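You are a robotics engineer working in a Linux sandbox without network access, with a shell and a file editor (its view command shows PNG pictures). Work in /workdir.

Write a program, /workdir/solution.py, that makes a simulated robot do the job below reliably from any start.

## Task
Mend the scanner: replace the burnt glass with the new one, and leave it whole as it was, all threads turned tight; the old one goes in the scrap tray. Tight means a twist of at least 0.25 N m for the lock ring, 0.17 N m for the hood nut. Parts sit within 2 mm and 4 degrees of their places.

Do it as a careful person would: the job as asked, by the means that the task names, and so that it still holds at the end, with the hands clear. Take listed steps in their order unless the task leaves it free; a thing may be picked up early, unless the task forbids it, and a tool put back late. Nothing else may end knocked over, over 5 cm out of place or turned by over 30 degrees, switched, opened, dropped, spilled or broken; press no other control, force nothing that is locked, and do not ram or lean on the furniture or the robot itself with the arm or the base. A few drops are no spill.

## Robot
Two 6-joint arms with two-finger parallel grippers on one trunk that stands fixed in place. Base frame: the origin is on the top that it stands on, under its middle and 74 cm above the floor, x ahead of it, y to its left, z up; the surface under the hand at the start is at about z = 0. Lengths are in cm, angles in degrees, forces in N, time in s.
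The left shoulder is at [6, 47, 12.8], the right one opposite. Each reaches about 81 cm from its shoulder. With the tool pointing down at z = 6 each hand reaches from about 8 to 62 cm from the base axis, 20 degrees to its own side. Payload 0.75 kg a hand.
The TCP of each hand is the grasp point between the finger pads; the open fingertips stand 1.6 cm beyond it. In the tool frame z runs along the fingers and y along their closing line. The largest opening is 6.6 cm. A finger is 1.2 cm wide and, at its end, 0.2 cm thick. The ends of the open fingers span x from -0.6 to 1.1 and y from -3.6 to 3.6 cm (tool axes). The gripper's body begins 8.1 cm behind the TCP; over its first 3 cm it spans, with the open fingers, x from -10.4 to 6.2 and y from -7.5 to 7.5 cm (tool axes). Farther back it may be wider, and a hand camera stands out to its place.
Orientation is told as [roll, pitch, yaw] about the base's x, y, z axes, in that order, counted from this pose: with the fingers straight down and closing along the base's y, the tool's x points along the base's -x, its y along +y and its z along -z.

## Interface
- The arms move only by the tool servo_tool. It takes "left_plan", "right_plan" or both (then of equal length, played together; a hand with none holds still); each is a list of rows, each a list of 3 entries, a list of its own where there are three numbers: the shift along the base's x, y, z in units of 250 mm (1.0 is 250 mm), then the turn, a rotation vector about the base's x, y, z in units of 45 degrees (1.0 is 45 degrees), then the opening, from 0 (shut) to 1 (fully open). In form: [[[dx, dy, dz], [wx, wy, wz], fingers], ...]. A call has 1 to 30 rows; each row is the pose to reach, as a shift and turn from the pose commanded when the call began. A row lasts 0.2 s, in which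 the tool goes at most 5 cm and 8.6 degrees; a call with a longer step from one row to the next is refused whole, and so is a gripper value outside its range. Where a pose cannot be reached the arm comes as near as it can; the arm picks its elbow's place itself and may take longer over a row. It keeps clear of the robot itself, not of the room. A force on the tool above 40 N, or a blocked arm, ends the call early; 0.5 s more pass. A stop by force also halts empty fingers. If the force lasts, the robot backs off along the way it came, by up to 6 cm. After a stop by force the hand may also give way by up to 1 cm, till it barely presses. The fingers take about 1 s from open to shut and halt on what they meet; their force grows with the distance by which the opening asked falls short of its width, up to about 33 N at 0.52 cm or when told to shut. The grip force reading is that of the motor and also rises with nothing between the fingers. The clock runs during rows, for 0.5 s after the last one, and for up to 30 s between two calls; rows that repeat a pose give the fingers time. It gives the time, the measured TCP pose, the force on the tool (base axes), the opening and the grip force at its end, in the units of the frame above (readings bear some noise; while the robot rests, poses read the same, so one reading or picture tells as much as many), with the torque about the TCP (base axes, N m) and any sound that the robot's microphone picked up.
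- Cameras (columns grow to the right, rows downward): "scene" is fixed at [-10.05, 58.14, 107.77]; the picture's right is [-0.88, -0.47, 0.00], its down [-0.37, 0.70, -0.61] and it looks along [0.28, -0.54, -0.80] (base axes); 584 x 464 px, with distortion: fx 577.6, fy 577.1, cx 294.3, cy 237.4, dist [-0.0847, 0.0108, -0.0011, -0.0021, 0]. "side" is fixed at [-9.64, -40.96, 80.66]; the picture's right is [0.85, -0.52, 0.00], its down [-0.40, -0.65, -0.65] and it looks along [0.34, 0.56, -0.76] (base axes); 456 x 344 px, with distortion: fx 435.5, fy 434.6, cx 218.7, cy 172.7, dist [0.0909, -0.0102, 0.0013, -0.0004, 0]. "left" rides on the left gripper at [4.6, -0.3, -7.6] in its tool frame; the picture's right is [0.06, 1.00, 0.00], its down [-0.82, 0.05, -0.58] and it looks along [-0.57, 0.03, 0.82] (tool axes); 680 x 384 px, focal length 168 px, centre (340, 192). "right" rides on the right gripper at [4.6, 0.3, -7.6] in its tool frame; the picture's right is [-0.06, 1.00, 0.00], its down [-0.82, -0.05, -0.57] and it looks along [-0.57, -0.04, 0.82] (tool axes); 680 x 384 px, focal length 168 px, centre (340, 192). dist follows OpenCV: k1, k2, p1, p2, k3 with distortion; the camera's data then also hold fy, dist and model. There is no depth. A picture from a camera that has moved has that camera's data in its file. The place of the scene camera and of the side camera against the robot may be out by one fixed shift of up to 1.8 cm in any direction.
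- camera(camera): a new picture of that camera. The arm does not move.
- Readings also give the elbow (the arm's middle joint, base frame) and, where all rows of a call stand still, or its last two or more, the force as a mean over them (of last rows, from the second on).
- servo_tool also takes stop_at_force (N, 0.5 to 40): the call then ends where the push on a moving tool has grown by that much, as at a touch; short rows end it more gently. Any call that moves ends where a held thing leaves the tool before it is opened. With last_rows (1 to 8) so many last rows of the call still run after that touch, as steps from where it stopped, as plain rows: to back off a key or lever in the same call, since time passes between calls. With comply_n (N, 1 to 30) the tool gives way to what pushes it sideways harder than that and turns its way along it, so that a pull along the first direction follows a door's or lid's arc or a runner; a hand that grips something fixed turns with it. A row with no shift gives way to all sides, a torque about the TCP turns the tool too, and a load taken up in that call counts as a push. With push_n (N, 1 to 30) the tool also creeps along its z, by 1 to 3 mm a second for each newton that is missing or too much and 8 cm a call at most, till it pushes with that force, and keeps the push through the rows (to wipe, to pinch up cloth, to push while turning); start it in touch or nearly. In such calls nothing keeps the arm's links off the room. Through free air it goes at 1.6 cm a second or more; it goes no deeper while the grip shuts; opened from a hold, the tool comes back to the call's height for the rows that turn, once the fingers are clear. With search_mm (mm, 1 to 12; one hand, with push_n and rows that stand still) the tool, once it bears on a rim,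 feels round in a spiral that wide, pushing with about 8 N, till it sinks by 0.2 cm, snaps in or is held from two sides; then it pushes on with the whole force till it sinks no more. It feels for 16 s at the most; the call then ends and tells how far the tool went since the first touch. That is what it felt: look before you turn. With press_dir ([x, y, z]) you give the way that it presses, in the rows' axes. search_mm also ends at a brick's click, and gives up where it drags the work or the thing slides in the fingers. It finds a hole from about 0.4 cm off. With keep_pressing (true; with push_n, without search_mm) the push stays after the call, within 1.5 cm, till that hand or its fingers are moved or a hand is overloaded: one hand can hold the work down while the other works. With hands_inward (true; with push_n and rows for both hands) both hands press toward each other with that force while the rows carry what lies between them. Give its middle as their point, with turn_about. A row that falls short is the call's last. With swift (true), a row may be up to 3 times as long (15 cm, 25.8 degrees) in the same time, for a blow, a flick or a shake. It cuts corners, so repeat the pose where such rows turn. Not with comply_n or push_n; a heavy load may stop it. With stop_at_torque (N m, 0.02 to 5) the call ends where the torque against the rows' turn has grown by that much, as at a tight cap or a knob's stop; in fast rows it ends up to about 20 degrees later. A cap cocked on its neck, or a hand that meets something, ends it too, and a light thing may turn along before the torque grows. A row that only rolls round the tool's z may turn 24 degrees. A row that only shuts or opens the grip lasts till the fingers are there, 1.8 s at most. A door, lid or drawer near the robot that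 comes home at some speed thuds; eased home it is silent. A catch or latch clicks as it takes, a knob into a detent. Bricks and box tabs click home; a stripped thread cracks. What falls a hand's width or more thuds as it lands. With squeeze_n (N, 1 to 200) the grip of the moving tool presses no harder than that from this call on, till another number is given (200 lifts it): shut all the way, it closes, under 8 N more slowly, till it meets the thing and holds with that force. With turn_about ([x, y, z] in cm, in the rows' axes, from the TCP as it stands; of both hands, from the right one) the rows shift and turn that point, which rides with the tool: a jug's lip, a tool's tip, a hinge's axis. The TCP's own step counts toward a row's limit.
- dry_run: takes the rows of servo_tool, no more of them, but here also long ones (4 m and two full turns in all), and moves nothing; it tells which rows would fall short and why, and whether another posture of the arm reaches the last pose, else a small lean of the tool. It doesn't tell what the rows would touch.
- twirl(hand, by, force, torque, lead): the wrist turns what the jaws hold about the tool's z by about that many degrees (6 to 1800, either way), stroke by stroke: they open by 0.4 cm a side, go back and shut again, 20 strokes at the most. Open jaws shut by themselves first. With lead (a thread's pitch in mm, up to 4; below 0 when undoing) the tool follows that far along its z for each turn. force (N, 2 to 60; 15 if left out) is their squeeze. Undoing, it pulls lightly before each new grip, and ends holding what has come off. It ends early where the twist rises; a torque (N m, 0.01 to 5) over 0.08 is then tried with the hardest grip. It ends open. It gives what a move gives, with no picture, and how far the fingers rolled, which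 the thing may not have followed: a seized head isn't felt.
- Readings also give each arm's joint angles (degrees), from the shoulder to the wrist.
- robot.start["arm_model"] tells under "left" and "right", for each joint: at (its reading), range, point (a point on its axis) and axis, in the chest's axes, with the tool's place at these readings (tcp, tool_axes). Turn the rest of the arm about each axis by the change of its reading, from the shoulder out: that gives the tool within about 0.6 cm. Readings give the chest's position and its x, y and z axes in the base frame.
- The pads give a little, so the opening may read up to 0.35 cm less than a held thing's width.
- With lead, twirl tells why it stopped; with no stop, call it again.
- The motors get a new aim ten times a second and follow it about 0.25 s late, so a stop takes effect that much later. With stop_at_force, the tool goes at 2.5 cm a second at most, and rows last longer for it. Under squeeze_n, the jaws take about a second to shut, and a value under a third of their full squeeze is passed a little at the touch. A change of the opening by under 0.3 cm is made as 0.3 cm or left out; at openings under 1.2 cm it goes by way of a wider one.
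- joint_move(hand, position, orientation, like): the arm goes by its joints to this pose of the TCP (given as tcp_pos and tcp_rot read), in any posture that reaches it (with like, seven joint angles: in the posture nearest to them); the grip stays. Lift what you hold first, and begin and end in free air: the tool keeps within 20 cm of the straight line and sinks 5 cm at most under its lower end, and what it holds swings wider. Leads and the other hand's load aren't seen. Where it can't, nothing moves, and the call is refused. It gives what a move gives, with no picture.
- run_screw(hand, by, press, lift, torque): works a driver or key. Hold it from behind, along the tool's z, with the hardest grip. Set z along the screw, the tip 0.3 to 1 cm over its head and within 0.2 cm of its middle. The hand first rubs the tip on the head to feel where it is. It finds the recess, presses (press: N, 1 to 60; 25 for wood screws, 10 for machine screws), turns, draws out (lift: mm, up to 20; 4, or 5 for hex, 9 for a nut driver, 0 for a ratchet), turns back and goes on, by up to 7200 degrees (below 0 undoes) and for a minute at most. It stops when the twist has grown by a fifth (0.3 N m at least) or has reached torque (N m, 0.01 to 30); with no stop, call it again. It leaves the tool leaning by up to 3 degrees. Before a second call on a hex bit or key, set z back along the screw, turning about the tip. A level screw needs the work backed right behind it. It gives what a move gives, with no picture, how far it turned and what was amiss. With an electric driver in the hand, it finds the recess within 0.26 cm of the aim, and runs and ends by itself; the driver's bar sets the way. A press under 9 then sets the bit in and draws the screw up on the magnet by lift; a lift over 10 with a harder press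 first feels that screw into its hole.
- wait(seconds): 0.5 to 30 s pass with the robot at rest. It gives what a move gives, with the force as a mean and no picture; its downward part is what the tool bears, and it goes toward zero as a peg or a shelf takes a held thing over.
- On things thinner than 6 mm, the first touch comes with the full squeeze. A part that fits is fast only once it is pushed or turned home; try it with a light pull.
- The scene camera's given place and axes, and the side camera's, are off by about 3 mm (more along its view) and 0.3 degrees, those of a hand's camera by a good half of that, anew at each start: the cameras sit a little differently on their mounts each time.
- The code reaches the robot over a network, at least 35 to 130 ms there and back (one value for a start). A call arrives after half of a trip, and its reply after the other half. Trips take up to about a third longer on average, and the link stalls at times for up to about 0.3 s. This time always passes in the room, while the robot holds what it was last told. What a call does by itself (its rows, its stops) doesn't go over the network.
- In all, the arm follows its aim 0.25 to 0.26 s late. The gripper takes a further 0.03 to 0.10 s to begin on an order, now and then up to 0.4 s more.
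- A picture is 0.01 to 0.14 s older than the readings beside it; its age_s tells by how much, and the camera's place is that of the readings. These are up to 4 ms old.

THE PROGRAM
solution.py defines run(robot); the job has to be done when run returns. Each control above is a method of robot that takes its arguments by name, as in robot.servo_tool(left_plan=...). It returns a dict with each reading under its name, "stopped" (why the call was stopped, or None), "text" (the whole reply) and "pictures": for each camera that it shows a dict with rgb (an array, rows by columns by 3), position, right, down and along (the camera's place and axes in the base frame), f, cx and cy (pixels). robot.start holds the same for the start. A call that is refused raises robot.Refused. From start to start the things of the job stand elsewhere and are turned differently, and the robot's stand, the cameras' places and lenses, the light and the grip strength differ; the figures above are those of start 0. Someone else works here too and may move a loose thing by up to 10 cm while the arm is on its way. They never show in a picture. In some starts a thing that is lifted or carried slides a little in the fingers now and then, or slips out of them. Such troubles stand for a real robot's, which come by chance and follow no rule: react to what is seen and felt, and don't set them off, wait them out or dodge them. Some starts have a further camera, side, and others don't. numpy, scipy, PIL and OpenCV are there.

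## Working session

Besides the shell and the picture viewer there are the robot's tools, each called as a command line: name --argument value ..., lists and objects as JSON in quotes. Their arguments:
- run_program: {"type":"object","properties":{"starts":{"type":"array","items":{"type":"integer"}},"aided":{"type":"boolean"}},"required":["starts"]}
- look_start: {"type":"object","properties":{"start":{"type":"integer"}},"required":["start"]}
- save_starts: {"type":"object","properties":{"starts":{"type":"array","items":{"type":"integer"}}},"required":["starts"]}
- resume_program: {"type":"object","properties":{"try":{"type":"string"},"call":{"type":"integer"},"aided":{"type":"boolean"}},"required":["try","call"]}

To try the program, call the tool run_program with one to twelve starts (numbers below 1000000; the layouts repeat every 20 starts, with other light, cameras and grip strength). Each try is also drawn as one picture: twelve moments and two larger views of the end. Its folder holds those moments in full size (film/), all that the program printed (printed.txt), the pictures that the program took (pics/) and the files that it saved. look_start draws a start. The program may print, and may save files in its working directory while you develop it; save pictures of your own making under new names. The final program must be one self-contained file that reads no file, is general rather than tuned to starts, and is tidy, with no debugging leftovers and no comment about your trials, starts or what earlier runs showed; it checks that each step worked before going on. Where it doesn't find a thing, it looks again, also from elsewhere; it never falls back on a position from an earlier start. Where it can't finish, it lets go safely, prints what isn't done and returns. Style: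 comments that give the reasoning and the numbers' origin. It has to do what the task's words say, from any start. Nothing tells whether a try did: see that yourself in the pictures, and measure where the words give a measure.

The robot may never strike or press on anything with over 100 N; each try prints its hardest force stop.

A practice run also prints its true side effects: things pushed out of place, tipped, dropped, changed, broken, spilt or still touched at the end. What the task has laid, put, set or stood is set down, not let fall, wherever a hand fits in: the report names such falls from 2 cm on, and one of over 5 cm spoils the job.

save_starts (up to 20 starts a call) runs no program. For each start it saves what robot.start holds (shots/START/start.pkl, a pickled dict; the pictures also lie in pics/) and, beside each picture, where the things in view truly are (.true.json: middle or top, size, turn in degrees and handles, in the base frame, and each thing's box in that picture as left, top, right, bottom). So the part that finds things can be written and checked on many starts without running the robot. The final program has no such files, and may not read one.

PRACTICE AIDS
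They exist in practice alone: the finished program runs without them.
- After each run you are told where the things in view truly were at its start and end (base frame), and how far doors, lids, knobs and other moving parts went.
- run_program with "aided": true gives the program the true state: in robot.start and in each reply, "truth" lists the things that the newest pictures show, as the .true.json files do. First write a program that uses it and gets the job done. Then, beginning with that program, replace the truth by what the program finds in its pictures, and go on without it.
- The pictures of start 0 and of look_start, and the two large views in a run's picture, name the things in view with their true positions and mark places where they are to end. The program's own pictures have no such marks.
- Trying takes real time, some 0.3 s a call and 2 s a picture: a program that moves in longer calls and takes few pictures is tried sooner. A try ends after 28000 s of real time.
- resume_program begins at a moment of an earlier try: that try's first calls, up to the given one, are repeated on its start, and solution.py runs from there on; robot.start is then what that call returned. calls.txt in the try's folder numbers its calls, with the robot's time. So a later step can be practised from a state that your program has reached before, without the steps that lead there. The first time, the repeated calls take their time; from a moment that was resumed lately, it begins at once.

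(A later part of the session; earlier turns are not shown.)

```bash
cd /workdir && sed -n 196,242p runs/043_start108/log.txt | cut -c1-230 | grep -v TRUTH; echo; sed -n 290,312p runs/043_start108/log.txt | cut -c1-230| grep -v TRUTH; echo; sed -n 224,245p runs/043_start128/log.txt | cut -c1-230| grep -v TRUTH
```

```text
325   travel l [19.7  -0.49 10.45] [  0.    1.2 -44. ] F [ 0.  -1.   0.8] T 0.03 w 3.44
326   see 2 tip [0.43 0.01 2.16] hold [0.82 0.  ] mid [19.38 -0.15  9.01] rel [-0.06 -0.2   9.01] TRUE [19.3 -0.3  9. ] tilt 1 yaw 120.0
330   lower False [19.44  0.09  8.3 ] rel [0.01 0.04 8.3 ] [ 0.1 -1.6  1.3]
331   see 3 tip [0.44 0.01 2.16] hold [0.74 0.  ] mid [19.42  0.1   9.  ] rel [-0.    0.04  9.  ] TRUE [19.4  0.   9.1] tilt 1 yaw 120.0
335   lower True [19.44  0.05  7.56] rel [ 0.02 -0.01  7.56] [-0.1 -1.7  9.6]
336   see 3 tip [0.45 0.02 2.1 ] hold [0.24 0.05] mid [19.42  0.04  8.34] rel [-0.01 -0.02  8.34] TRUE [19.4 -0.1  8.5] tilt 2 yaw 120.0
337  grip 5.2 l [19.75 -0.29  9.7 ] [  0.4   0.5 -43.8] F [ 0.3 -1.  -0.2] T 0.02 w 5.17
339  see 3 l [19.72 -0.26 11.57] [  0.5   0.7 -43.8] F [ 0.  -0.6 -1.2] T 0.03 w 5.17 [19.43  0.06  1.14] [-2.4  -0.2   0.52  3.61  2.96 -3.58]
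339  behold [19.51  0.27  7.43] 0.4 46.1 rel [0.09 0.21 7.43] TRUE [19.5  0.1  8.1] tilt 0 yaw 120.0
339  PRINT Setback: the new glass does not sit right
341   recover l t=539.0 real=581
342   recover r t=543.0 real=583
344  !! dry_run right hand would fall short: row 11, 12, 13, 14, 15 (row 11: the arm would meet the other arm; short by 2.8 cm and 0.0 degrees; no clear posture reaches the last pose from here)
346   examine l new glass t=543.0 real=584
350    travel l [22.68  5.35 14.66] [   0.3   -0.3 -120. ] F [ 0.5 -2.9 -0.2] T 0.03 w 6.55
351    see 3 l [22.6   5.27 14.68] [   0.4   -0.4 -119.9] F [ 0.5 -2.9 -0.2] T 0.03 w 6.55 [19.35  0.04  1.24] [-2.31 -0.22  0.52  3.69  2.83 -3.4 ]
353    travel l [16.4   5.69 14.34] [  0.   -0.3 -59.8] F [ 1.1 -3.1  0. ] T -0.02 w 6.55
354    see 4 l [16.39  5.69 14.36] [  0.1  -0.3 -59.8] F [ 1.1 -3.1  0. ] T -0.02 w 6.55 [19.32  0.03  1.27] [-2.27 -0.23  0.5   3.65  2.86 -3.37]
356    travel l [13.46  0.44 13.84] [ 0.5  0.  -0.1] F [-1.1  3.3 -1.3] T -0.05 w 6.55
357    see 0 l [13.46  0.44 13.84] [ 0.5  0.  -0.1] F [-1.1  3.3 -1.3] T -0.05 w 6.55 [19.32  0.03  1.27] [-2.27 -0.23  0.5   3.65  2.86 -3.37]
357       identify 0.78 1.2
357  examined [19.34  0.12  8.06] [0.01 0.02 1.  ] 1.0 -0.4 TRUE [19.5  0.1  8.1] tilt 0 yaw 120.0
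359  pick l new glass t=556.5 real=597
361   travel l [19.69 -0.29 12.23] [ -0.1  -0.4 -43.6] F [-0.5 -0.7  2.4] T 0.08 w 5.21
362   see 3 l [19.75 -0.26 12.27] [ -0.   -0.4 -43.7] F [-0.5 -0.7  2.4] T 0.08 w 5.21 [19.36  0.02  1.22] [-2.34 -0.25  0.46  3.63  2.93 -3.45]
362   behold [19.52  0.09  7.32] 1.6 -0.3 rel [0.16 0.07 7.32] TRUE [19.5  0.1  8.1] tilt 0 yaw 120.0
363   settle off [-0.15 -0.11  0.14]
364   see 3 l [19.64 -0.24 11.47] [ -0.2   0.1 -43.6] F [ 0.9 -0.2  1. ] T 0.03 w 5.21 [19.36  0.02  1.22] [-2.36 -0.3   0.48  3.61  2.88 -3.45]
364   behold [19.53  0.06  7.3 ] 2.3 -0.3 rel [0.17 0.04 7.3 ] TRUE [19.5  0.1  8.1] tilt 0 yaw 120.0
371   grip 0.0 l [19.79 -0.14  9.72] [ -0.5   0.4 -43.6] F [-0.2  1.7  0.6] T -0.02 w 3.44
373   see 3 tip [0.29 0.01 2.41] hold [ 2.33 -0.  ] mid [19.42  0.18  9.8 ] rel [0.07 0.17 9.8 ] TRUE [19.5  0.1  9.9] tilt 0 yaw 120.0
373  insert l t=574.2 real=612
376   travel l [19.5  -0.07 11.28] [ -0.    2.4 -43.8] F [-1.6  5.  -1.5] T 0.03 w 3.44
377   see 3 tip [0.28 0.01 2.43] hold [ 2.4  -0.01] mid [19.21  0.21  9.57] rel [-0.15  0.21  9.57] TRUE [19.2  0.1  9.7] tilt 2 yaw 120.0
381   lower False [19.37  0.02  8.4 ] rel [0.01 0.01 8.4 ] [-0.5  2.7  0.2]
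382   see 3 tip [0.29 0.01 2.43] hold [ 2.33 -0.01] mid [19.39  0.04  9.13] rel [0.02 0.03 9.13] TRUE [19.4 -0.1  9.3] tilt 2 yaw 119.0
386   lower True [19.22 -0.09  7.89] rel [-0.15 -0.1   7.89] [ 0.7 -1.1  1. ]
387   see 3 tip [0.3  0.02 2.4 ] hold [ 2.27 -0.01] mid [19.22 -0.09  8.65] rel [-0.16 -0.09  8.65] TRUE [19.2 -0.2  8.8] tilt 2 yaw 120.0
393   lower False [19.32  0.1   8.16] rel [-0.05  0.09  8.16] [-0.1 -1.9  1.8]
394   see 3 tip [0.28 0.02 2.42] hold [ 2.44 -0.02] mid [19.37  0.07  8.89] rel [-0.    0.06  8.89] TRUE [19.4  0.   9. ] tilt 2 yaw 120.0
397   lower False [19.45  0.1   7.31] rel [0.08 0.09 7.31] [ 1.9 -0.7  2.1]
398   see 3 tip [0.28 0.02 2.42] hold [ 2.59 -0.02] mid [19.42  0.1   8.06] rel [0.04 0.09 8.06] TRUE [19.4  0.   8.2] tilt 2 yaw 120.0
399  grip 5.2 l [19.71 -0.19  9.8 ] [  1.1   2.3 -43.6] F [-0.5  2.3 -0.6] T 0.01 w 5.25
401  see 3 l [19.68 -0.18 11.4 ] [  1.1   2.4 -43.6] F [ 0.3  0.5 -1.8] T -0.01 w 5.25 [19.37  0.01  1.2 ] [-2.3  -0.15  0.51  3.51  2.96 -3.35]
401  behold [19.48  0.16  7.23] 1.0 -0.5 rel [0.11 0.15 7.23] TRUE [19.5  0.1  8.1] tilt 0 yaw 120.0
401  PRINT Setback: the new glass does not sit right

471   see 3 tip [ 0.25 -0.    1.75] hold [ 0.62 -0.01] mid [18.95 -0.15  9.72] rel [-0.43 -0.09  9.72] TRUE [18.9 -0.1 10. ] tilt 1 yaw 165.0
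472   settle off [ 0.    0.09 -0.32]
474   lower False [19.41  0.07  9.35] rel [0.03 0.12 9.35] [-0.2  1.5  0.4]
475   see 3 tip [ 0.24 -0.    1.76] hold [ 0.66 -0.  ] mid [19.42  0.05  9.82] rel [0.04 0.1  9.82] TRUE [19.4  0.  10.1] tilt 1 yaw 165.0
482   lower False [19.5  -0.15  8.27] rel [ 0.12 -0.1   8.27] [ 1.5 -3.7  7.1]
483   see 3 tip [0.22 0.01 1.73] hold [-0.33 -0.07] mid [19.54 -0.17  8.83] rel [ 0.15 -0.12  8.83] TRUE [19.5 -0.2  9.1] tilt 5 yaw 165.0
484  grip 5.6 l [19.74 -0.37 10.3 ] [ -0.3   1.4 -43.7] F [-0.4  4.  -1.1] T 0.01 w 5.63
486  see 3 l [19.82 -0.52 11.91] [ -0.4   1.6 -43.9] F [-0.6  0.4 -2.4] T 0.0 w 5.63 [19.38 -0.04  1.18] [-2.27 -0.02  0.29  3.45  3.   -3.36]
486  behold [19.59 -0.13  8.21] 0.8 -103.7 rel [ 0.21 -0.09  8.21] TRUE [19.6 -0.2  9. ] tilt 9 yaw 166.0
486  PRINT Setback: the seal ring does not sit right
488   recover l t=684.9 real=739
489   recover r t=688.9 real=741
491  !! dry_run right hand would fall short: row 10, 11, 12, 13, 14 (row 10: the arm would meet the other arm; short by 2.5 cm and 0.0 degrees; no clear posture reaches the last pose from here)
493   examine l seal ring t=688.9 real=742
496    travel l [22.7   5.23 14.86] [   0.    -0.1 -119.8] F [ 1.3 -4.3 -0.6] T 0.0 w 6.59
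497    see 3 l [22.68  5.21 14.88] [  -0.    -0.2 -119.8] F [ 1.3 -4.3 -0.6] T 0.0 w 6.59 [19.39 -0.04  1.17] [-2.29 -0.03  0.26  3.56  2.99 -3.42]
499    travel l [16.57  5.05 14.69] [ -0.   -0.4 -60. ] F [ 1.  -5.   1.3] T -0.02 w 6.59
500    see 4 l [16.61  5.   14.74] [  0.   -0.6 -60. ] F [ 1.  -5.   1.3] T -0.02 w 6.59 [19.41 -0.06  1.15] [-2.29 -0.    0.13  3.47  2.97 -3.46]
502    travel l [13.56 -0.06 14.41] [ 0.3 -0.  -0.1] F [ 0.5  3.6 -1. ] T -0.03 w 6.59
503    see 0 l [13.56 -0.06 14.41] [ 0.3 -0.  -0.1] F [ 0.5  3.6 -1. ] T -0.03 w 6.59 [19.41 -0.06  1.15] [-2.29 -0.    0.13  3.47  2.97 -3.46]
503       identify 0.85 1.2
503  examined [19.58 -0.25  8.9 ] [ 0.08 -0.12  0.99] 8.4 179.4 TRUE [19.6 -0.2  9. ] tilt 9 yaw 166.0

354   lower False [19.52  0.02  9.16] rel [ 0.03 -0.    9.16] [-0.2 -0.2  0.4]
355   see 3 tip [0.44 0.01 1.73] hold [ 0.35 -0.01] mid [19.53  0.01  9.62] rel [ 0.04 -0.02  9.62] TRUE [19.6  0.   9.7] tilt 1 yaw -77.0
358   lower False [19.51  0.01  8.26] rel [ 0.02 -0.02  8.26] [-0.3 -2.1  7.3]
359   see 3 tip [0.47 0.02 1.68] hold [ 0.53 -0.04] mid [19.53  0.04  8.82] rel [0.04 0.01 8.82] TRUE [19.6  0.1  8.8] tilt 0 yaw -77.0
360  grip 5.6 l [19.95 -0.47  9.98] [ -0.8   0.2 -43.5] F [ 1.4 -4.   0.3] T 0.0 w 5.62
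362  see 4 l [19.88 -0.52 11.9 ] [ -0.8   0.5 -43.5] F [ 0.  -0.4 -1.6] T -0.03 w 5.62 [19.49  0.02  1.08] [-1.98 -0.33  0.37  2.95  2.9  -2.87]
362  behold [19.57 -0.17  8.32] 0.9 17.3 rel [ 0.08 -0.19  8.32] TRUE [19.6 -0.1  8.8] tilt 0 yaw -77.0
362  PRINT Setback: the seal ring does not sit right
364   recover l t=560.6 real=606
365   recover r t=564.6 real=607
367  !! dry_run right hand would fall short: row 10, 11, 12, 13, 14 (row 10: the arm would meet the other arm; short by 1.8 cm and 0.0 degrees; no clear posture reaches the last pose from here)
369   examine l seal ring t=564.6 real=608
373    travel l [22.7   4.94 15.12] [   1.5   -0.5 -119.8] F [ 1.  -5.8  0.1] T 0.03 w 6.6
374    see 3 l [22.65  4.92 15.12] [   1.4   -0.6 -119.8] F [ 1.  -5.8  0.1] T 0.03 w 6.6 [19.47  0.05  1.12] [-1.99 -0.33  0.36  3.15  2.92 -2.85]
376    travel l [16.51  4.95 14.91] [ -0.1   0.5 -60. ] F [ 1.8 -4.6  1.1] T -0.06 w 6.6
377    see 3 l [16.55  4.94 14.92] [ -0.1   0.4 -60. ] F [ 1.8 -4.6  1.1] T -0.06 w 6.6 [19.48  0.05  1.1 ] [-2.02 -0.31  0.32  3.1   2.93 -2.85]
379    travel l [13.52  0.01 14.69] [ 0.6  0.7 -0.2] F [ 0.1  3.2 -0.5] T -0.02 w 6.6
380    see 0 l [13.52  0.01 14.69] [ 0.6  0.7 -0.2] F [ 0.1  3.2 -0.5] T -0.02 w 6.6 [19.48  0.05  1.1 ] [-2.02 -0.31  0.32  3.1   2.93 -2.85]
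380       identify 0.78 1.5
380  examined [19.44 -0.05  8.92] [0. 0. 1.] 0.2 -0.2 TRUE [19.6 -0.1  8.8] tilt 0 yaw -77.0
382  pick l seal ring t=578.2 real=620
```

```bash
cd /workdir && for f in runs/0[234]*/log.txt; do grep -H -B1 "examined" $f | grep -v "^--" | paste - - | sed 's/runs\///g; s/\/log.txt//g' | awk '{$1=$1};1' | cut -c1-190; done; cat tmp/ins.py
```

```text
023_start9-39 identify 0.81 1.3 023_start9:39 examined [18.6 27.53 1.83] [-0.72 -0.69 0.01] 89.3 43.5 TRUE [18.6 27.4 1.8] tilt 90 yaw -46.0
023_start9-80 identify 0.82 1.4 023_start9:80 examined [18.1 27.31 0.74] [-0.04 0.02 1. ] 2.8 3.6 TRUE [18.1 27.3 0.8] tilt 180 yaw -54.0
023_start9-125 identify 0.8 1.2 023_start9:125 examined [18.92 26.59 1.85] [-0.7 -0.72 0.01] 89.4 46.0 TRUE [18.9 26.5 1.8] tilt 90 yaw 135.0
023_start9-167 identify 0.8 1.3 023_start9:167 examined [21.29 27.99 1.8 ] [ 0.5 0.86 -0.01] 90.4 -120.2 TRUE [21.2 27.8 1.8] tilt 90 yaw -32.0
023_start9-205 identify 0.94 1.0 023_start9:205 examined [29.77 48.8 2.07] [ 0.27 -0.96 -0. ] 90.1 105.9 TRUE [30.1 48. 2.1] tilt 90 yaw 14.0
023_start9-251 identify 0.72 1.0 023_start9:251 examined [ 2.13 24.83 1.31] [-0.97 0.23 0.03] 88.2 166.6 TRUE [ 2.4 25.3 1.2] tilt 90 yaw -106.0
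023_start9-291 identify 0.66 1.0 023_start9:291 examined [ 0.37 24.38 0.03] [ 0.07 -0.06 1. ] 5.6 1.9 TRUE [ 0.8 24.8 1.4] tilt 180 yaw -43.0
023_start9-340 identify 0.88 1.5 023_start9:340 examined [-1.03 15.02 2.83] [-1. -0. -0.01] 90.8 -179.9 TRUE [-0.9 15.5 2.7] tilt 90 yaw -91.0
024_start9-46 identify 0.94 1.9 024_start9:46 examined [25.58 33.15 2. ] [-0.25 -0.97 0. ] 89.9 -104.2 TRUE [25.5 32.8 2. ] tilt 90 yaw -15.0
024_start9-86 identify 0.9 2.0 024_start9:86 examined [30.42 48.5 0.17] [-0.04 0.01 -1. ] 177.4 -0.1 TRUE [30.5 47.7 0.5] tilt 180 yaw 180.0
024_start9-132 identify 0.93 1.5 024_start9:132 examined [27.77 51.01 1.99] [ 0.29 -0.96 0.01] 89.4 -73.4 TRUE [28.1 50.1 2.1] tilt 90 yaw 14.0
024_start9-176 identify 0.94 1.6 024_start9:176 examined [30.4 51.88 1.78] [ 0.87 0.5 -0.01] 90.5 -150.2 TRUE [30.6 50.9 2.1] tilt 90 yaw 118.0
024_start9-215 identify 0.92 1.5 024_start9:215 examined [30.2 51.3 0.34] [0. 0.01 1. ] 0.4 0.1 TRUE [30.5 50.4 0.5] tilt 0 yaw -16.0
024_start9-253 identify 0.9 2.2 024_start9:253 examined [ 1.16 20.8 2.92] [-0.52 0.86 -0.02] 91.1 -58.8 TRUE [ 1.4 21.3 2.7] tilt 90 yaw -150.0
024_start9-291 identify 0.91 1.9 024_start9:291 examined [ 1.74 19.95 1.45] [ 0. 0.01 -1. ] 179.5 -0.1 TRUE [ 1.9 20.4 1.3] tilt 180 yaw -128.0
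024_start9-341 identify 0.91 2.4 024_start9:341 examined [ 1. 21.62 2.88] [-0.52 0.85 -0.02] 91.0 121.3 TRUE [ 1.2 22.1 2.7] tilt 90 yaw 29.0
024_start9-383 identify 0.93 2.1 024_start9:383 examined [ 0.13 23.06 1.48] [-0.01 0. 1. ] 0.5 0.1 TRUE [ 0.4 23.5 1.3] tilt 0 yaw -127.0
024_start9-426 identify 0.71 2.0 024_start9:426 examined [25.62 33.69 1.22] [-0.33 -0.94 -0.01] 90.6 -109.5 TRUE [25.5 33.4 1.2] tilt 90 yaw -16.0
024_start9-467 identify 0.84 1.7 024_start9:467 examined [25.66 33.67 1.45] [-0. -0.01 -1. ] 179.6 -0.3 TRUE [25.6 33.3 1.4] tilt 180 yaw -72.0
024_start9-512 identify 0.71 1.5 024_start9:512 examined [24.78 31.82 1.22] [ 0.35 0.93 -0.07] 94.1 69.6 TRUE [24.7 31.6 1.2] tilt 90 yaw 164.0
024_start9-558 identify 0.77 2.2 024_start9:558 examined [25.7 31.9 1.59] [-0.13 -0.1 0.99] 9.4 30.3 TRUE [25.5 31.4 1.4] tilt 0 yaw -116.0
025_start13-428 identify 0.84 5.9 025_start13:428 examined [ 8.16 19.52 3.2 ] [-0. 0. 1.] 0.0 0.5 TRUE [ 8.1 19.9 3.2] tilt 0 yaw -89.0
025_start13-464 identify 0.55 4.6 025_start13:464 examined [12.81 11.68 3.2 ] [-0. 0. 1.] 0.0 -0.7 TRUE [12.8 12.1 3.2] tilt 0 yaw -90.0
025_start15-396 identify 0.89 5.9 025_start15:396 examined [36.02 16.93 3.2 ] [-0. 0. 1.] 0.0 -0.7 TRUE [35.4 17.3 3.2] tilt 0 yaw -90.0
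025_start3-445 identify 0.88 6.5 025_start3:445 examined [24.91 10.02 9.4 ] [-0. 0. 1.] 0.0 -0.7 TRUE [24.5 10. 9.4] tilt 0 yaw -90.0
025_start3-512 identify 0.69 1.7 025_start3:512 examined [12.51 16.53 1.17] [ 0.93 0.36 -0.01] 90.6 20.9 TRUE [12.1 16.6 1.2] tilt 90 yaw 111.0
025_start3-542 identify 0.65 1.7 025_start3:542 examined [ 9.08 18.38 1.12] [-0.72 0.69 0.04] 87.6 136.4 TRUE [ 8.6 18.3 1.2] tilt 90 yaw -135.0
025_start8-489 identify 0.85 5.9 025_start8:489 examined [18.11 24.32 3.2 ] [-0. 0. 1.] 0.0 91.0 TRUE [18.6 24.4 3.2] tilt 0 yaw 180.0
025_start8-631 identify 0.86 1.8 025_start8:631 examined [13.86 17.68 1.4 ] [-0. -0. 1.] 0.0 0.7 TRUE [14.3 17.7 1.4] tilt 0 yaw -151.0
027_start13-214 identify 0.87 2.1 027_start13:214 examined [24.43 4.93 8.73] [ 0. -0. 1.] 0.2 -0.3 TRUE [24.5 5. 8.6] tilt 0 yaw 105.0
027_start3-336 identify 0.9 2.3 027_start3:336 examined [ 4.02 26.78 0.5 ] [-0. 0. 1.] 0.0 -0.0 TRUE [ 3.5 26.7 0.5] tilt 0 yaw -179.0
027_start60-517 identify 0.76 1.7 027_start60:517 examined [32.58 17.02 1.1 ] [ 0.82 -0.39 0.43] 64.4 153.8 TRUE [32.3 17.4 1. ] tilt 71 yaw 123.0
027_start61-187 identify 0.8 1.9 027_start61:187 examined [ -3.55 -33.29 1.02] [-0.86 -0.45 0.23] 76.5 -152.6 TRUE [ -3.3 -33.1 1. ] tilt 71 yaw -90.0
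027_start61-514 identify 0.77 2.3 027_start61:514 examined [ -3.63 -33.12 1.04] [-0.86 -0.46 0.2 ] 78.4 -151.7 TRUE [ -3.3 -33.1 1. ] tilt 71 yaw -90.0
027_start61-557 identify 0.82 1.7 027_start61:557 examined [ -3.69 -33.14 1.01] [-0.86 -0.44 0.25] 75.7 -153.1 TRUE [ -3.3 -33.1 1. ] tilt 71 yaw -90.0
027_start61-600 identify 0.8 1.5 027_start61:600 examined [ -3.69 -33.13 1.01] [-0.86 -0.45 0.24] 76.3 -152.4 TRUE [ -3.3 -33.1 1. ] tilt 71 yaw -90.0
027_start61-643 identify 0.81 1.5 027_start61:643 examined [ -3.68 -33.1 1.01] [-0.86 -0.45 0.24] 76.3 -152.2 TRUE [ -3.3 -33.1 1. ] tilt 71 yaw -90.0
027_start61-686 identify 0.79 1.3 027_start61:686 examined [ -3.71 -33.14 1.02] [-0.86 -0.45 0.23] 76.6 -152.6 TRUE [ -3.3 -33.1 1. ] tilt 71 yaw -90.0
027_start61-729 identify 0.8 1.7 027_start61:729 examined [ -3.68 -33.08 1.01] [-0.86 -0.45 0.24] 76.2 -152.5 TRUE [ -3.3 -33.1 1. ] tilt 71 yaw -90.0
027_start61-772 identify 0.78 1.4 027_start61:772 examined [ -3.67 -33.09 1.02] [-0.86 -0.45 0.23] 76.8 -152.6 TRUE [ -3.3 -33.1 1. ] tilt 71 yaw -90.0
027_start67-363 identify 0.88 2.1 027_start67:363 examined [29.29 22.15 1.25] [-0. 0. 1.] 0.0 0.3 TRUE [29.6 21.8 1.3] tilt 0 yaw 131.0
027_start67-477 identify 0.78 7.4 027_start67:477 examined [29.45 5.17 9.4 ] [-0. 0. 1.] 0.0 0.1 TRUE [29.6 4.9 9.4] tilt 0 yaw -90.0
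027_start69-292 identify 0.89 1.4 027_start69:292 examined [30.88 -1.45 0.75] [ 0. -0. 1.] 0.0 0.4 TRUE [30.5 -1.8 0.8] tilt 0 yaw -87.0
027_start8-597 identify 0.85 1.1 027_start8:597 examined [19.09 20.19 1.4 ] [ 0. -0. -1.] 180.0 -179.7 TRUE [19.6 20.1 1.4] tilt 180 yaw 79.0
027_start8-637 identify 0.66 1.4 027_start8:637 examined [15.13 21.84 1.16] [-0.22 -0.98 -0. ] 90.3 77.4 TRUE [15.4 21.7 1.2] tilt 90 yaw -17.0
027_start8-673 identify 0.75 1.5 027_start8:673 examined [17.26 22.14 1.1 ] [ 0.73 -0.68 0.08] 85.3 137.0 TRUE [18. 21.8 1.2] tilt 90 yaw 44.0
029_start61-44 identify 0.82 1.9 029_start61:44 examined [ -6.12 -28.87 0.99] [-0.84 -0.43 0.34] 70.2 -152.4 TRUE [ -5.8 -28.9 1. ] tilt 71 yaw -89.0
030_start76-471 identify 0.69 1.8 030_start76:471 examined [ 7.9 25.89 1.4 ] [0. 0. 1.] 0.0 0.3 TRUE [ 7. 26. 1.4] tilt 0 yaw -27.0
030_start76-575 identify 0.92 2.2 030_start76:575 examined [21.35 27.72 1.4 ] [ 0. -0. 1.] 0.0 179.6 TRUE [20.5 27.6 1.4] tilt 0 yaw 168.0
030_start77-352 identify 0.79 1.4 030_start77:352 examined [24.75 9.88 8.96] [0.01 0. 1. ] 0.6 179.9 TRUE [24.6 9.9 8.8] tilt 0 yaw -180.0
030_start79-164 identify 0.86 1.2 030_start79:164 examined [ 21.59 -12.46 1.4 ] [ 0. 0. -1.] 180.0 -0.2 TRUE [ 21.5 -11.8 1.4] tilt 180 yaw 90.0
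030_start79-500 identify 0.62 1.5 030_start79:500 examined [ 20.15 -23.95 1.19] [ 0.42 -0.91 -0.03] 91.5 -64.9 TRUE [ 20.2 -23.4 1.2] tilt 90 yaw 25.0
030_start79-520 identify 0.6 1.7 030_start79:520 examined [ 20.15 -23.91 1.17] [ 0.42 -0.91 -0.01] 90.7 -64.9 TRUE [ 20.2 -23.4 1.2] tilt 90 yaw 25.0
030_start79-540 identify 0.61 1.4 030_start79:540 examined [ 20.17 -23.92 1.2 ] [ 0.43 -0.9 -0.04] 92.0 -64.5 TRUE [ 20.2 -23.4 1.2] tilt 90 yaw 25.0
030_start79-560 identify 0.64 1.4 030_start79:560 examined [ 20.16 -23.93 1.21] [ 0.42 -0.91 -0.04] 92.2 -65.2 TRUE [ 20.2 -23.4 1.2] tilt 90 yaw 25.0
030_start79-580 identify 0.62 1.7 030_start79:580 examined [ 20.16 -23.9 1.2 ] [ 0.43 -0.9 -0.03] 91.9 -64.6 TRUE [ 20.2 -23.4 1.2] tilt 90 yaw 25.0
030_start79-600 identify 0.63 1.5 030_start79:600 examined [ 20.18 -23.9 1.19] [ 0.42 -0.91 -0.02] 91.3 -65.3 TRUE [ 20.2 -23.4 1.2] tilt 90 yaw 25.0
030_start79-620 identify 0.62 1.5 030_start79:620 examined [ 20.17 -23.91 1.21] [ 0.43 -0.9 -0.04] 92.1 -64.6 TRUE [ 20.2 -23.4 1.2] tilt 90 yaw 25.0
031_start79-24 identify 0.62 1.3 031_start79:24 examined [ 20.15 -24.01 1.15] [ 0.41 -0.91 0. ] 89.9 -65.7 TRUE [ 20.2 -23.4 1.2] tilt 90 yaw 25.0
031_start79-47 identify 0.82 1.2 031_start79:47 examined [ 24.69 -23.27 1.18] [ 0.04 -1. -0.02] 91.1 -87.9 TRUE [ 24.8 -22.8 1.2] tilt 90 yaw 3.0
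032_start80-386 identify 0.73 6.2 032_start80:386 examined [ 7.17 18.11 3.2 ] [-0. 0. 1.] 0.0 -6.5 TRUE [ 6.8 18.4 3.2] tilt 0 yaw -96.0
032_start83-468 identify 0.7 7.3 032_start83:468 examined [11.29 30.62 3.2 ] [ 0. -0. 1.] 0.0 -32.1 TRUE [10.9 30.5 3.2] tilt 0 yaw -121.0
032_start84-332 identify 0.9 2.0 032_start84:332 examined [24.42 27.04 0.5 ] [0. 0. 1.] 0.0 -0.4 TRUE [24. 27.4 0.5] tilt 0 yaw -120.0
032_start84-462 identify 0.84 6.7 032_start84:462 examined [16.43 18.79 3.2 ] [-0. 0. 1.] 0.0 -30.3 TRUE [16.1 19. 3.2] tilt 0 yaw -120.0
039_start120-16 identify 0.74 1.3 039_start120:16 examined [33.08 16.63 1.2 ] [-0.4 0.91 -0.03] 92.0 -66.1 TRUE [32.7 17. 1.2] tilt 90 yaw 21.0
039_start120-96 identify 0.9 1.3 039_start120:96 examined [24.62 11.86 8.65] [-0. -0.02 1. ] 1.4 0.6 TRUE [24.5 12. 8.6] tilt 0 yaw 131.0
040_start120-16 identify 0.73 1.2 040_start120:16 examined [33.08 16.65 1.2 ] [-0.42 0.91 -0.04] 92.1 -65.3 TRUE [32.7 17. 1.2] tilt 90 yaw 21.0
040_start120-43 identify 0.8 1.4 040_start120:43 examined [35.52 16.27 1.21] [ 0.73 0.68 -0.04] 92.4 -137.1 TRUE [35.2 16.8 1.2] tilt 90 yaw -45.0
041_start103-561 identify 0.77 1.3 041_start103:561 examined [32.33 22.04 1.22] [-0.98 0.2 -0.05] 92.7 -11.8 TRUE [32.1 22.4 1.2] tilt 90 yaw -103.0
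041_start103-587 identify 0.76 1.2 041_start103:587 examined [34.69 27.41 1.14] [-0.03 -1. 0.01] 89.6 88.1 TRUE [34.2 27.9 1.2] tilt 90 yaw 2.0
041_start92-367 identify 0.79 1.3 041_start92:367 examined [14.03 10.45 8.01] [0.02 0.01 1. ] 1.5 -0.1 TRUE [14.6 10. 8.1] tilt 0 yaw -166.0
041_start96-506 identify 0.86 1.2 041_start96:506 examined [ 8.37 20.39 1.4 ] [-0. -0. 1.] 0.0 179.6 TRUE [ 7.4 20.3 1.4] tilt 0 yaw 165.0
041_start96-616 identify 0.88 1.1 041_start96:616 examined [19.53 26.16 1.4 ] [ 0. -0. 1.] 0.0 -0.2 TRUE [18.6 25.9 1.4] tilt 0 yaw -27.0
041_start97-240 identify 0.84 1.3 041_start97:240 examined [8. 2.42 0.5 ] [ 0. -0. -1.] 180.0 -0.2 TRUE [8. 2.4 0.5] tilt 180 yaw 21.0
041_start97-355 identify 0.94 1.5 041_start97:355 examined [ 1.68 19.39 2.07] [ 0.72 -0.7 0.02] 88.9 -44.3 TRUE [ 1.6 19.4 2. ] tilt 90 yaw 46.0
041_start98-79 identify 0.86 1.2 041_start98:79 examined [27.53 13.48 1.4 ] [-0. -0. 1.] 0.0 0.8 TRUE [27.4 13.7 1.4] tilt 0 yaw -23.0
041_start98-564 identify 0.89 1.3 041_start98:564 examined [24.64 19.29 1.4 ] [-0. -0. 1.] 0.0 0.4 TRUE [25.2 19.6 1.4] tilt 0 yaw -22.0
041_start98-588 identify 0.89 1.4 041_start98:588 examined [26.3 16.15 1.4 ] [ 0. -0. 1.] 0.0 0.5 TRUE [26.9 16.5 1.4] tilt 0 yaw -11.0
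042_start111-382 identify 0.91 1.5 042_start111:382 examined [ 5.6 26.88 0.5 ] [ 0. -0. 1.] 0.0 0.3 TRUE [ 6.5 27. 0.5] tilt 0 yaw -155.0
042_start125-465 identify 0.73 5.0 042_start125:465 examined [ 3.67 28.13 3.2 ] [ 0. -0. 1.] 0.0 -43.1 TRUE [ 4.3 28.6 3.2] tilt 0 yaw -135.0
043_start108-357 identify 0.78 1.2 043_start108:357 examined [19.34 0.12 8.06] [0.01 0.02 1. ] 1.0 -0.4 TRUE [19.5 0.1 8.1] tilt 0 yaw 120.0
043_start108-419 identify 0.79 1.2 043_start108:419 examined [19.35 0.06 8.08] [-0.01 0.03 1. ] 1.7 -0.4 TRUE [19.5 0.1 8.1] tilt 0 yaw 120.0
043_start108-503 identify 0.85 1.2 043_start108:503 examined [19.58 -0.25 8.9 ] [ 0.08 -0.12 0.99] 8.4 179.4 TRUE [19.6 -0.2 9. ] tilt 9 yaw 166.0
043_start128-198 identify 0.4 5.8 043_start128:198 examined [8.69 6.05 5.35] [ 0.55 0.68 -0.49] 119.3 27.3 TRUE [8.4 5.4 3.3] tilt 90 yaw -103.0
043_start128-380 identify 0.78 1.5 043_start128:380 examined [19.44 -0.05 8.92] [0. 0. 1.] 0.2 -0.2 TRUE [19.6 -0.1 8.8] tilt 0 yaw -77.0
043_start128-512 identify 0.42 5.0 043_start128:512 examined [8.6 5.91 5.59] [ 0.19 0.84 -0.51] 120.8 -3.2 TRUE [8.4 5.4 3.3] tilt 90 yaw -103.0
043_start128-578 identify 0.4 5.1 043_start128:578 examined [7.4 5.27 6.26] [0.9 0.43 0.06] 86.8 28.6 TRUE [7.7 4.4 3.3] tilt 90 yaw -72.0
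043_start128-606 identify 0.37 4.9 043_start128:606 examined [7.54 5.44 6.42] [0.89 0.45 0.04] 87.6 29.0 TRUE [7.7 4.4 3.3] tilt 90 yaw -72.0
043_start128-634 identify 0.42 5.1 043_start128:634 examined [7.58 4.83 8.76] [ 0.46 -0.76 0.46] 62.9 30.4 TRUE [7.7 4.4 3.3] tilt 90 yaw -72.0
043_start128-670 identify 0.68 5.0 043_start128:670 examined [7.58 4.06 3.66] [-0.94 -0.33 0.01] 89.6 19.2 TRUE [7.7 4.4 3.3] tilt 90 yaw -72.0
043_start131-172 identify 0.45 5.7 043_start131:172 examined [12.44 12.31 14.45] [0.09 1. 0.02] 89.1 -75.5 TRUE [12.3 10.1 10.7] tilt 41 yaw -90.0
043_start131-203 identify 0.31 3.5 043_start131:203 examined [13.16 10.09 11.44] [-0.05 -0.26 0.96] 15.6 2.6 TRUE [12.3 10.1 10.7] tilt 41 yaw -90.0
043_start131-418 identify 0.87 1.2 043_start131:418 examined [ 7.73 -5.24 0.75] [ 0. -0. 1.] 0.0 -0.3 TRUE [ 8.3 -5.4 0.8] tilt 0 yaw -115.0
043_start131-661 identify 0.38 3.0 043_start131:661 examined [13.98 9.31 6.97] [-0.09 -0.32 0.94] 19.5 0.4 TRUE [14.6 9.9 9.4] tilt 0 yaw -90.0
043_start134-155 identify 0.87 1.1 043_start134:155 examined [ 34.84 -13.24 1.4 ] [ 0. 0. -1.] 180.0 -0.3 TRUE [ 35.5 -13. 1.4] tilt 180 yaw -1.0
043_start134-478 identify 0.78 1.3 043_start134:478 examined [ 26.33 -16.36 1.22] [-0.47 0.88 -0.05] 92.9 -62.0 TRUE [ 27.3 -16.2 1.2] tilt 90 yaw -150.0
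043_start134-503 identify 0.83 1.2 043_start134:503 examined [ 27.55 -18.89 1.16] [ 0.25 -0.97 -0. ] 90.3 104.7 TRUE [ 28.4 -18.7 1.2] tilt 90 yaw 16.0
043_start134-571 identify 0.7 1.5 043_start134:571 examined [16.79 0.57 1.13] [ 0.92 -0.4 0.02] 88.9 -23.7 TRUE [17.7 0.6 1.2] tilt 90 yaw 69.0
043_start134-609 identify 0.73 1.3 043_start134:609 examined [18.48 1.55 1.23] [-0.68 0.73 -0.06] 93.3 132.8 TRUE [19.3 1.7 1.2] tilt 90 yaw -134.0
043_start134-748 identify 0.73 1.4 043_start134:748 examined [27.12 13.41 0.98] [-0.87 -0.37 0.33] 70.5 -155.8 TRUE [27.7 13.6 1. ] tilt 71 yaw 98.0
043_start135-335 identify 0.91 1.5 043_start135:335 examined [16.55 16.94 1.25] [-0. -0. 1.] 0.0 -1.1 TRUE [16.1 16.8 1.3] tilt 0 yaw 164.0
import sys,re,glob,numpy as np
for f in sorted(glob.glob(f'/workdir/runs/{sys.argv[1]}_*/log.txt')):
    L=open(f).read().split('\n');out=[];cur=None
    for l in L:
        m=re.match(r'\d+ +===== \d+ (.*) t=',l)
        if m: step=m.group(1);cur=None
        if re.match(r'\d+ +insert',l): cur=[step.split()[-2][0]+step.split()[-1][0]+':'];out.append(cur)
        m=re.match(r'\d+ +lower (True|False) \[(.*?)\] rel',l)
        if m and cur is not None and m.group(1)=='True': cur.append(m.group(2).split()[2])
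        if re.match(r'\d+ +(park|start_thread|behold)',l): cur=None
    tw=[float(re.search(r'tw (\S+)',a).group(1)) for a,b in zip(L,L[1:]) if ' turn ' in a and re.search(r'grip [1-9]',b) and float(re.search(r'tw (\S+)',a).group(1))>.3]
    print(f.split('/')[-2],' | '.join(' '.join(c) for c in out),'tw',tw,'weak',sum('weak' in l for l in L),'settle',sum('settle off' in l for l in L),[l.split()[-1] for l in L if 'DONE' in l or 'STOPPED' in l])
```

```bash
cd /workdir/tmp && cp -r ../src ../src_043 && cp ../solution.py sol043.py && ls ../runs/043_start131/pics | sed -n '1,12p;200,204p' | tr '\n' ' '; ls ../runs/043_start131/pics | wc -l; ls ../runs/043_start131/p0*.pkl | wc -l; head -12 ../runs/043_start131/calls.txt | cut -c1-120; cat mock2.py | head -70; cat ../src/e10.py ../src/e6.py; sed -n 1,86p ../src/e5.py
```

```text
000_left.json 000_left.png 000_right.json 000_right.png 000_scene.json 000_scene.png 000_side.json 000_side.png 001_left.json 001_left.png 003_right.json 003_right.png 568_left.png 571_left.json 571_left.png 575_left.json 575_left.png 302
107
1 0.1 s camera
2 2.4 s servo_tool
3 2.6 s camera
4 4.4 s servo_tool
5 4.6 s dry_run
6 6.3 s servo_tool
7 6.4 s camera
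8 7.4 s camera
9 7.6 s camera
10 12.5 s servo_tool
11 12.6 s camera
12 18.1 s servo_tool
from lib import *
import solution as S,time,traceback
T=pickle.load(open('T.pkl','rb'))
class Rob:
    class Refused(Exception): pass
    def __init__(s,k): s.start=pickle.load(open(f'../shots/{k}/start.pkl','rb'));s.rows=0;s.calls=0;s.trace=[];s.notes=[]
    def camera(s,camera): return s.start
    def dry_run(s,**k): return {"text":""}
def send(a,commands,openings=None,**o):
    R=a.robot;R.calls+=1+len(commands)//31;R.rows+=len(commands);p0,A0,_=a.chain.forward(a.command)
    for c in commands:
        p,A,_=a.chain.forward(c);w=rotvec(A@A0.T)
        if length(p-p0)>4.9 or (length(w)>8.5 and length(np.cross(w,A[:,2]))>.2) or length(w)>23.9: R.notes.append(f'step {length(p-p0):.1f} {length(w):.1f}')
        if (c<a.chain.limits[:,0]).any() or (c>a.chain.limits[:,1]).any(): R.notes.append(f'limit {c}')
        p0,A0=p,A;R.trace.append((a.side,p))
        a.load=np.clip(a.load+c-a.command,-a.FRICTION,a.FRICTION);a.command=np.array(c)
    a.q=a.command-a.sag-a.load
    if openings: a.opening=openings[-1]
    a.width=a.opening
S.Arm.send=send
H=S.Hand
H.see=lambda a,**k:setattr(a,'edges',4) or View(a.robot.start['pictures']['scene'])
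H.behold=H.check_width=lambda *a:None
S.Shape.shift_in=lambda *a:(0,1)
def lower(a,foot,axes,tip):
    z=max(foot[2],a.held.seat[2] if a.room.over_scanner(foot) else .4*a.room.in_tray(foot*[1,1,0])-a.held.shape.bottom(axes@a.hold));a.move(np.r_[foot[:2],z]-axes@a.tip,axes);return z>foot[2]
H.lower=lower
def uns(a,p): p.place[2]=p.seat[2];a.regrip(p,-160);a.turn(p,320);p.foot=a.pose()[0]-p.grip*UP
H.unscrew=uns
def tig(a,p): p.place[2]=p.tight;a.regrip(p,160);a.turn(p,-200);a.withdraw(p)
H.tighten=tig;H.spans=lambda *a:True;H.comes_off=lambda a:False
tb=H.take_bearings
def tb2(a): a.surveyed=True;tb(a)
H.take_bearings=tb2
S.Arm.look=lambda a:None;S.Arm.unlock_elbow=lambda a:None
lg=H.let_go
def lg2(a):
    p=a.held;lg(a);a.robot.notes.append(f'{a.side[0]}:{p.name.split()[0]}({p.foot[0]:.0f},{p.foot[1]:.0f})' if p.foot[2]<2 else f'{a.side[0]}:{p.name.split()[0]}');a.robot.put.append([s for s in p.solids()])
H.let_go=lg2
import os
pk=H.pick
def pk2(a,*x): a.robot.picks=getattr(a.robot,'picks',0)+1;pk(a,*x)
H.pick=pk2
def ex(a,p): p.dropped=False
H.examine=ex;S.Job.find=(lambda f:lambda J,*t:[setattr(x,'lost',False) for x in t] if all(x.foot is not None for x in t) else f(J,*t))(S.Job.find)
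S.print=lambda m:R.set.append(m[9:])
Rob.wait=lambda s,**k:None
nt=S.Arm.note
S.Arm.note=lambda a,r:r and nt(a,r)

tr=H.travel;pa=S.Arm.path
def pa2(a,poses):
    r=pa(a,poses)
    if r is None:
        P=[a.joints_for(*p) for p in poses]
        if any(q is None for q in P): a.robot.why.append('none')
        else:
            P=np.array([a.q,*P]);d=np.abs(np.diff(P,axis=0)).max(1);i=d.argmax();a.robot.why.append(f'jump {d.max():.0f} at {i}/{len(d)} {P[i].round()} {P[i+1].round()} maxabs {np.abs(P).max(0).round()} min {P.min(0).round()}')
    return r
S.Arm.path=pa2;Rob.why=[]
def tr2(a,*x):
    a.robot.why=[]
    try: tr(a,*x)
    except Trouble:
        if os.environ.get('V') and not getattr(a.robot,'told',0)>2:
            a.robot.told=getattr(a.robot,'told',0)+1
            print('NOWAY',a.side,a.held and a.held.name,a.pose()[0],a.q.round(),'->',x[0],a.joints_for(*x[:2]),len(a.robot.why),*a.robot.why[:3],sep='\n   ',flush=True)
        raise
H.travel=tr2
ims=[]
def exp(R):
    job=restore(R,'/workdir/runs/038_start120/ck0488_12.pkl');R.base=475
    r=R.wait(seconds=0.5)
    for h in job.hands:
        R.say(h.side,'was',h.q,h.command,h.sag);h.note(r);h.opening=h.width;h.command=h.q+h.sag+h.load;R.say('is',h.q)
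    R.say([(t['name'],t['centre'],t['tilt']) for t in R.camera(camera='scene')['truth'] if 'centre' in t],job.nuts[0].foot)
    send=Arm.send
    def s2(a,c,*x,**k):
        try: return send(a,c,*x,**k)
        finally: R.say('   sent',len(c),'cmd',a.command,'q',a.q,'gap',a.command-a.q,'F',a.force)
    Arm.send=s2
    job.nuts[0].foot=np.array([29.,19.5,0])
    play(R,job,12,13)
def exp(R):
    S=Survey();a=Arm(R,'left',S);Y=lambda y:spin(y)@DOWN
    a.move(np.array([22,30,24.]),Y(-60));st(R,a,'a')
    def dry(tag,poses):
        tcp,axes,_=a.chain.forward(a.command)
        rows=[[list((np.array(p)-tcp)/25),list(rotvec(A@axes.T)/45),1.] for p,A in poses]
        t=time.time()
        try: r=R.dry_run(left_plan=rows);R.say(tag,repr(r)[:900],time.time()-t)
        except R.Refused as e: R.say(tag,'refused',e)
    dry('ok',[([22,20,20],Y(-60))])
    dry('far',[([22,20,20],Y(-60)),([42,-20,20],Y(-60))])
    for x,y,z in((14.5,0,9.9),(14.5,5,9.9),(14.5,-2,9.9),(14.5,12,9.9),(14.5,10,17),(0.9,19.3,2.3),(4,12.8,2.3),(13,32.7,2.3),(13,32.7,10),(11,13.7,2.3)):
        b=np.degrees(np.arctan2(y-47,x-6))
        dry(f'roll{x,y,z}',[([22,y,20],Y(b)),([x,y,z],Y(b))]+[([x,y,z],Y(b+d)) for d in list(range(20,161,20))+[100,20]+list(range(-20,-161,-20))])
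Y=lambda y:spin(y)@DOWN
class X:
    def __init__(s,R,S,sol): s.R,s.S,s.sol=R,S,sol;s.held={}
    def see(s,a,tag,*names,plate=True):
        v=a.look();h=s.held.get(a.hand);q=0
        if h:
            sh,f,ax=h;p,A=a.pose()
            f2,ax2,q=sh.fit(v,p+A@f,A@ax,[.5,.1,.2,1,4,3 if sh is HOOD else .01],A,15)
            s.held[a.hand]=(sh,A.T@(f2-p),A.T@ax2)
            for b in sh.bodies: v.cover(v.hidden,b@ax2.T+f2)
        n=s.S.update(v,a,sum(s.sol.values(),[])) if plate else 0;keep(s.R,a,v,tag)
        if h: sh,f,ax=s.held[a.hand];p,A=a.pose();s.R.say('see',tag,n,'held',f,round(q,2),'mid',p+A@(f+ax[:,2]*sh.height/2),rotvec(A@ax),s.R.tr(*names))
        else: s.R.say('see',tag,n,s.R.tr(*names))
        return v
    def go(s,a,p,yaw,op=None,fine=False,**k):
        a.move(np.array(p,float),Y(yaw),op,**k)
        if fine: a.settle(np.array(p,float),Y(yaw))
    def pick(s,a,sh,name,foot,yaw,gz,op,sq,pyaw=0):
        foot=np.array(foot,float);ax=spin(pyaw)
        s.go(a,[*foot[:2],max(a.pose()[0][2],foot[2]+gz+4)],yaw,op)
        for dz,sp in((4,4),(sh.height-gz+2.1,1.5)):
            s.go(a,foot+[0,0,gz+dz],yaw,op,True,speed=sp);v=s.see(a,'pick',name,plate=False)
            foot,ax,q=sh.fit(v,foot,ax,[1,1,.2,.5,.5,3 if sh is HOOD else .01],search=20);s.R.say('  fit',foot,q)
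        s.go(a,foot+[0,0,gz],yaw,None,True,speed=1);a.relax();st(s.R,a,'at');a.grip(0,squeeze_n=sq);st(s.R,a,'grip')
        p,A=a.pose();s.held[a.hand]=(sh,A.T@(foot-p)*[1,0,1],A.T@ax);a.move(p+[0,0,3],A,speed=1);s.see(a,'lift',name,plate=False)
    def aim(s,a,foot,yaw):
        sh,f,ax=s.held[a.hand]
        A=Y(yaw)
        if sh is HOOD: A=ax.T
        else:
            up=A@ax[:,2];A=rot(np.degrees(np.cross(up,UP)))@A
        return np.array(foot,float),A,f
    def bring(s,a,foot,yaw,fine=True,**k):
        p,A,f=s.aim(a,foot,yaw);a.move(p-A@f,A,**k)
        if fine: a.settle(p,A,f)
    def foot(s,a):
        p,A=a.pose();return p+A@s.held[a.hand][1]
    def lower(s,a,foot,yaw,push=6,step=.3):
        p,A,f=s.aim(a,foot,yaw);t=np.r_[p[:2],s.foot(a)[2]]
        for i in range(14):
            t[2]-=step
            a.follow([a.joints_for(t-A@f,A)],free=False);now=s.foot(a);s.R.say('   low',now,a.force,now[2]-t[2])
            if a.force[2]>push and now[2]-t[2]>.15: break
            t[:2]+=np.clip(.5*(p-now)[:2],-.1,.1)
        for r in(.3,.45,.6):
            if s.foot(a)[2]<foot[2]+.25: break
            path=[a.joints_for(np.r_[p[:2]+r*min(1,k/3,(16-k)/3)*np.array([np.cos(k*.6),np.sin(k*.6)]),t[2]-.1]-A@f,A) for k in range(1,17)]
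            a.follow(path,free=False);s.R.say('   wig',s.foot(a),a.force)
    def let(s,a,op,name):
        a.relax();a.grip(op);del s.held[a.hand];p,A=a.pose();a.move(p+[0,0,3],A,speed=1);s.see(a,'let',name)
    def twist(s,a,c):
        return a.torque[2]+np.cross(a.pose()[0]-c,a.force)[2]/100
    def centre(s,a,p):
        yaw=yaw_of(a.pose()[1]);a.settle(p,Y(yaw),within=.08,height=.2)
    def tighten(s,a,c,z,op,name,limit):
        R=s.R
        for k in range(8):
            a.stroke((160*a.roll_sense-a.q[5])*a.roll_sense,opening=op);s.centre(a,np.r_[c[:2],z]);a.relax();a.grip(0,squeeze_n=200)
            for i in range(60):
                t=s.twist(a,c);q=a.q[5]
                if a.q[5]<-140: break
                a.stroke(-30 if t<.13 else -5,-.1*(30 if t<.13 else 5)/360)
                if s.twist(a,c)>.13: R.say('turn',a.q[5],'gap',a.command[5]-a.q[5],'tw',s.twist(a,c),a.force,a.width)
                if s.twist(a,c)>limit: break
                if s.twist(a,c)>.13 and i%4==0: s.see(a,'t',name,plate=False)
            st(R,a,'stroke')
            if s.twist(a,c)>.13: break
        s.see(a,'t',name,plate=False);a.relax();st(R,a,'eased');a.grip(op);s.see(a,'t',name,plate=False)
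def exp(R):
    S,L,Rt=resume(R,[('008_start0',361),('009_start0',66),('010_start0',262),('012_start0',66)],0,0,'010_start0/p263_in');c=np.array([24.5,5,0]);a=L
    x=X(R,S,{'ring':[cyl([0,0],(2.7,6.2),(2.7,9.9))]})
    a.sag=a.command-a.q-a.load;x.go(a,c+[0,0,13],-45,6.6,True);x.see(a,'ring');x.go(a,c+[0,0,9.9],-45,6.6,True,speed=1);x.see(a,'ring')
    x.tighten(a,c,9.9,6.6,'lock ring',.55)
    x.go(a,c+[0,0,16],-45,6.6,True,speed=1.5)
    x.pick(a,HOOD,'air hood',[18.1,30.1,0],-45,6.9,6.0,200)
    x.go(a,[18.1,30.1,18],-45)
    x.bring(a,c+[0,0,11],-45);x.see(a,'over','air hood');x.bring(a,c+[0,0,10.2],-45,speed=1);x.bring(a,c+[0,0,7.7],-45,speed=.8);x.see(a,'over','air hood');x.lower(a,c+[0,0,6.2],-45);x.see(a,'in','air hood');x.let(a,6,'air hood')
    x.sol={'hood':[b+[0,0,6.2] for b in HOOD.bodies]}
    x.go(a,c+[0,0,17],-45,3.8);x.go(a,[14.4,14.1,14],-45)
    x.pick(a,NUT,'hood nut',[14.4,14.1,0],-45,3.3,3.8,200);n=c+[0,7,0]
    x.go(a,[14.4,14.1,13],-45);x.bring(a,n+[0,0,9.5],-45);x.see(a,'over','hood nut')
    yaw=-45+(160-a.q[5])*a.roll_sense;x.bring(a,n+[0,0,8.3],yaw);x.see(a,'over','hood nut');x.bring(a,n+[0,0,7.8],yaw,speed=.8);x.lower(a,n+[0,0,7.2],yaw);x.see(a,'in','hood nut')
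    def pull():
        z=a.pose()[0][2];up=a.rise(.9);a.send([a.command+up]*2);st(R,a,'  pull');a.send([a.command-up])
    for k in range(4):
        a.stroke(-75,-.02);st(R,a,'turn');x.see(a,'t','hood nut',plate=False);pull()
```

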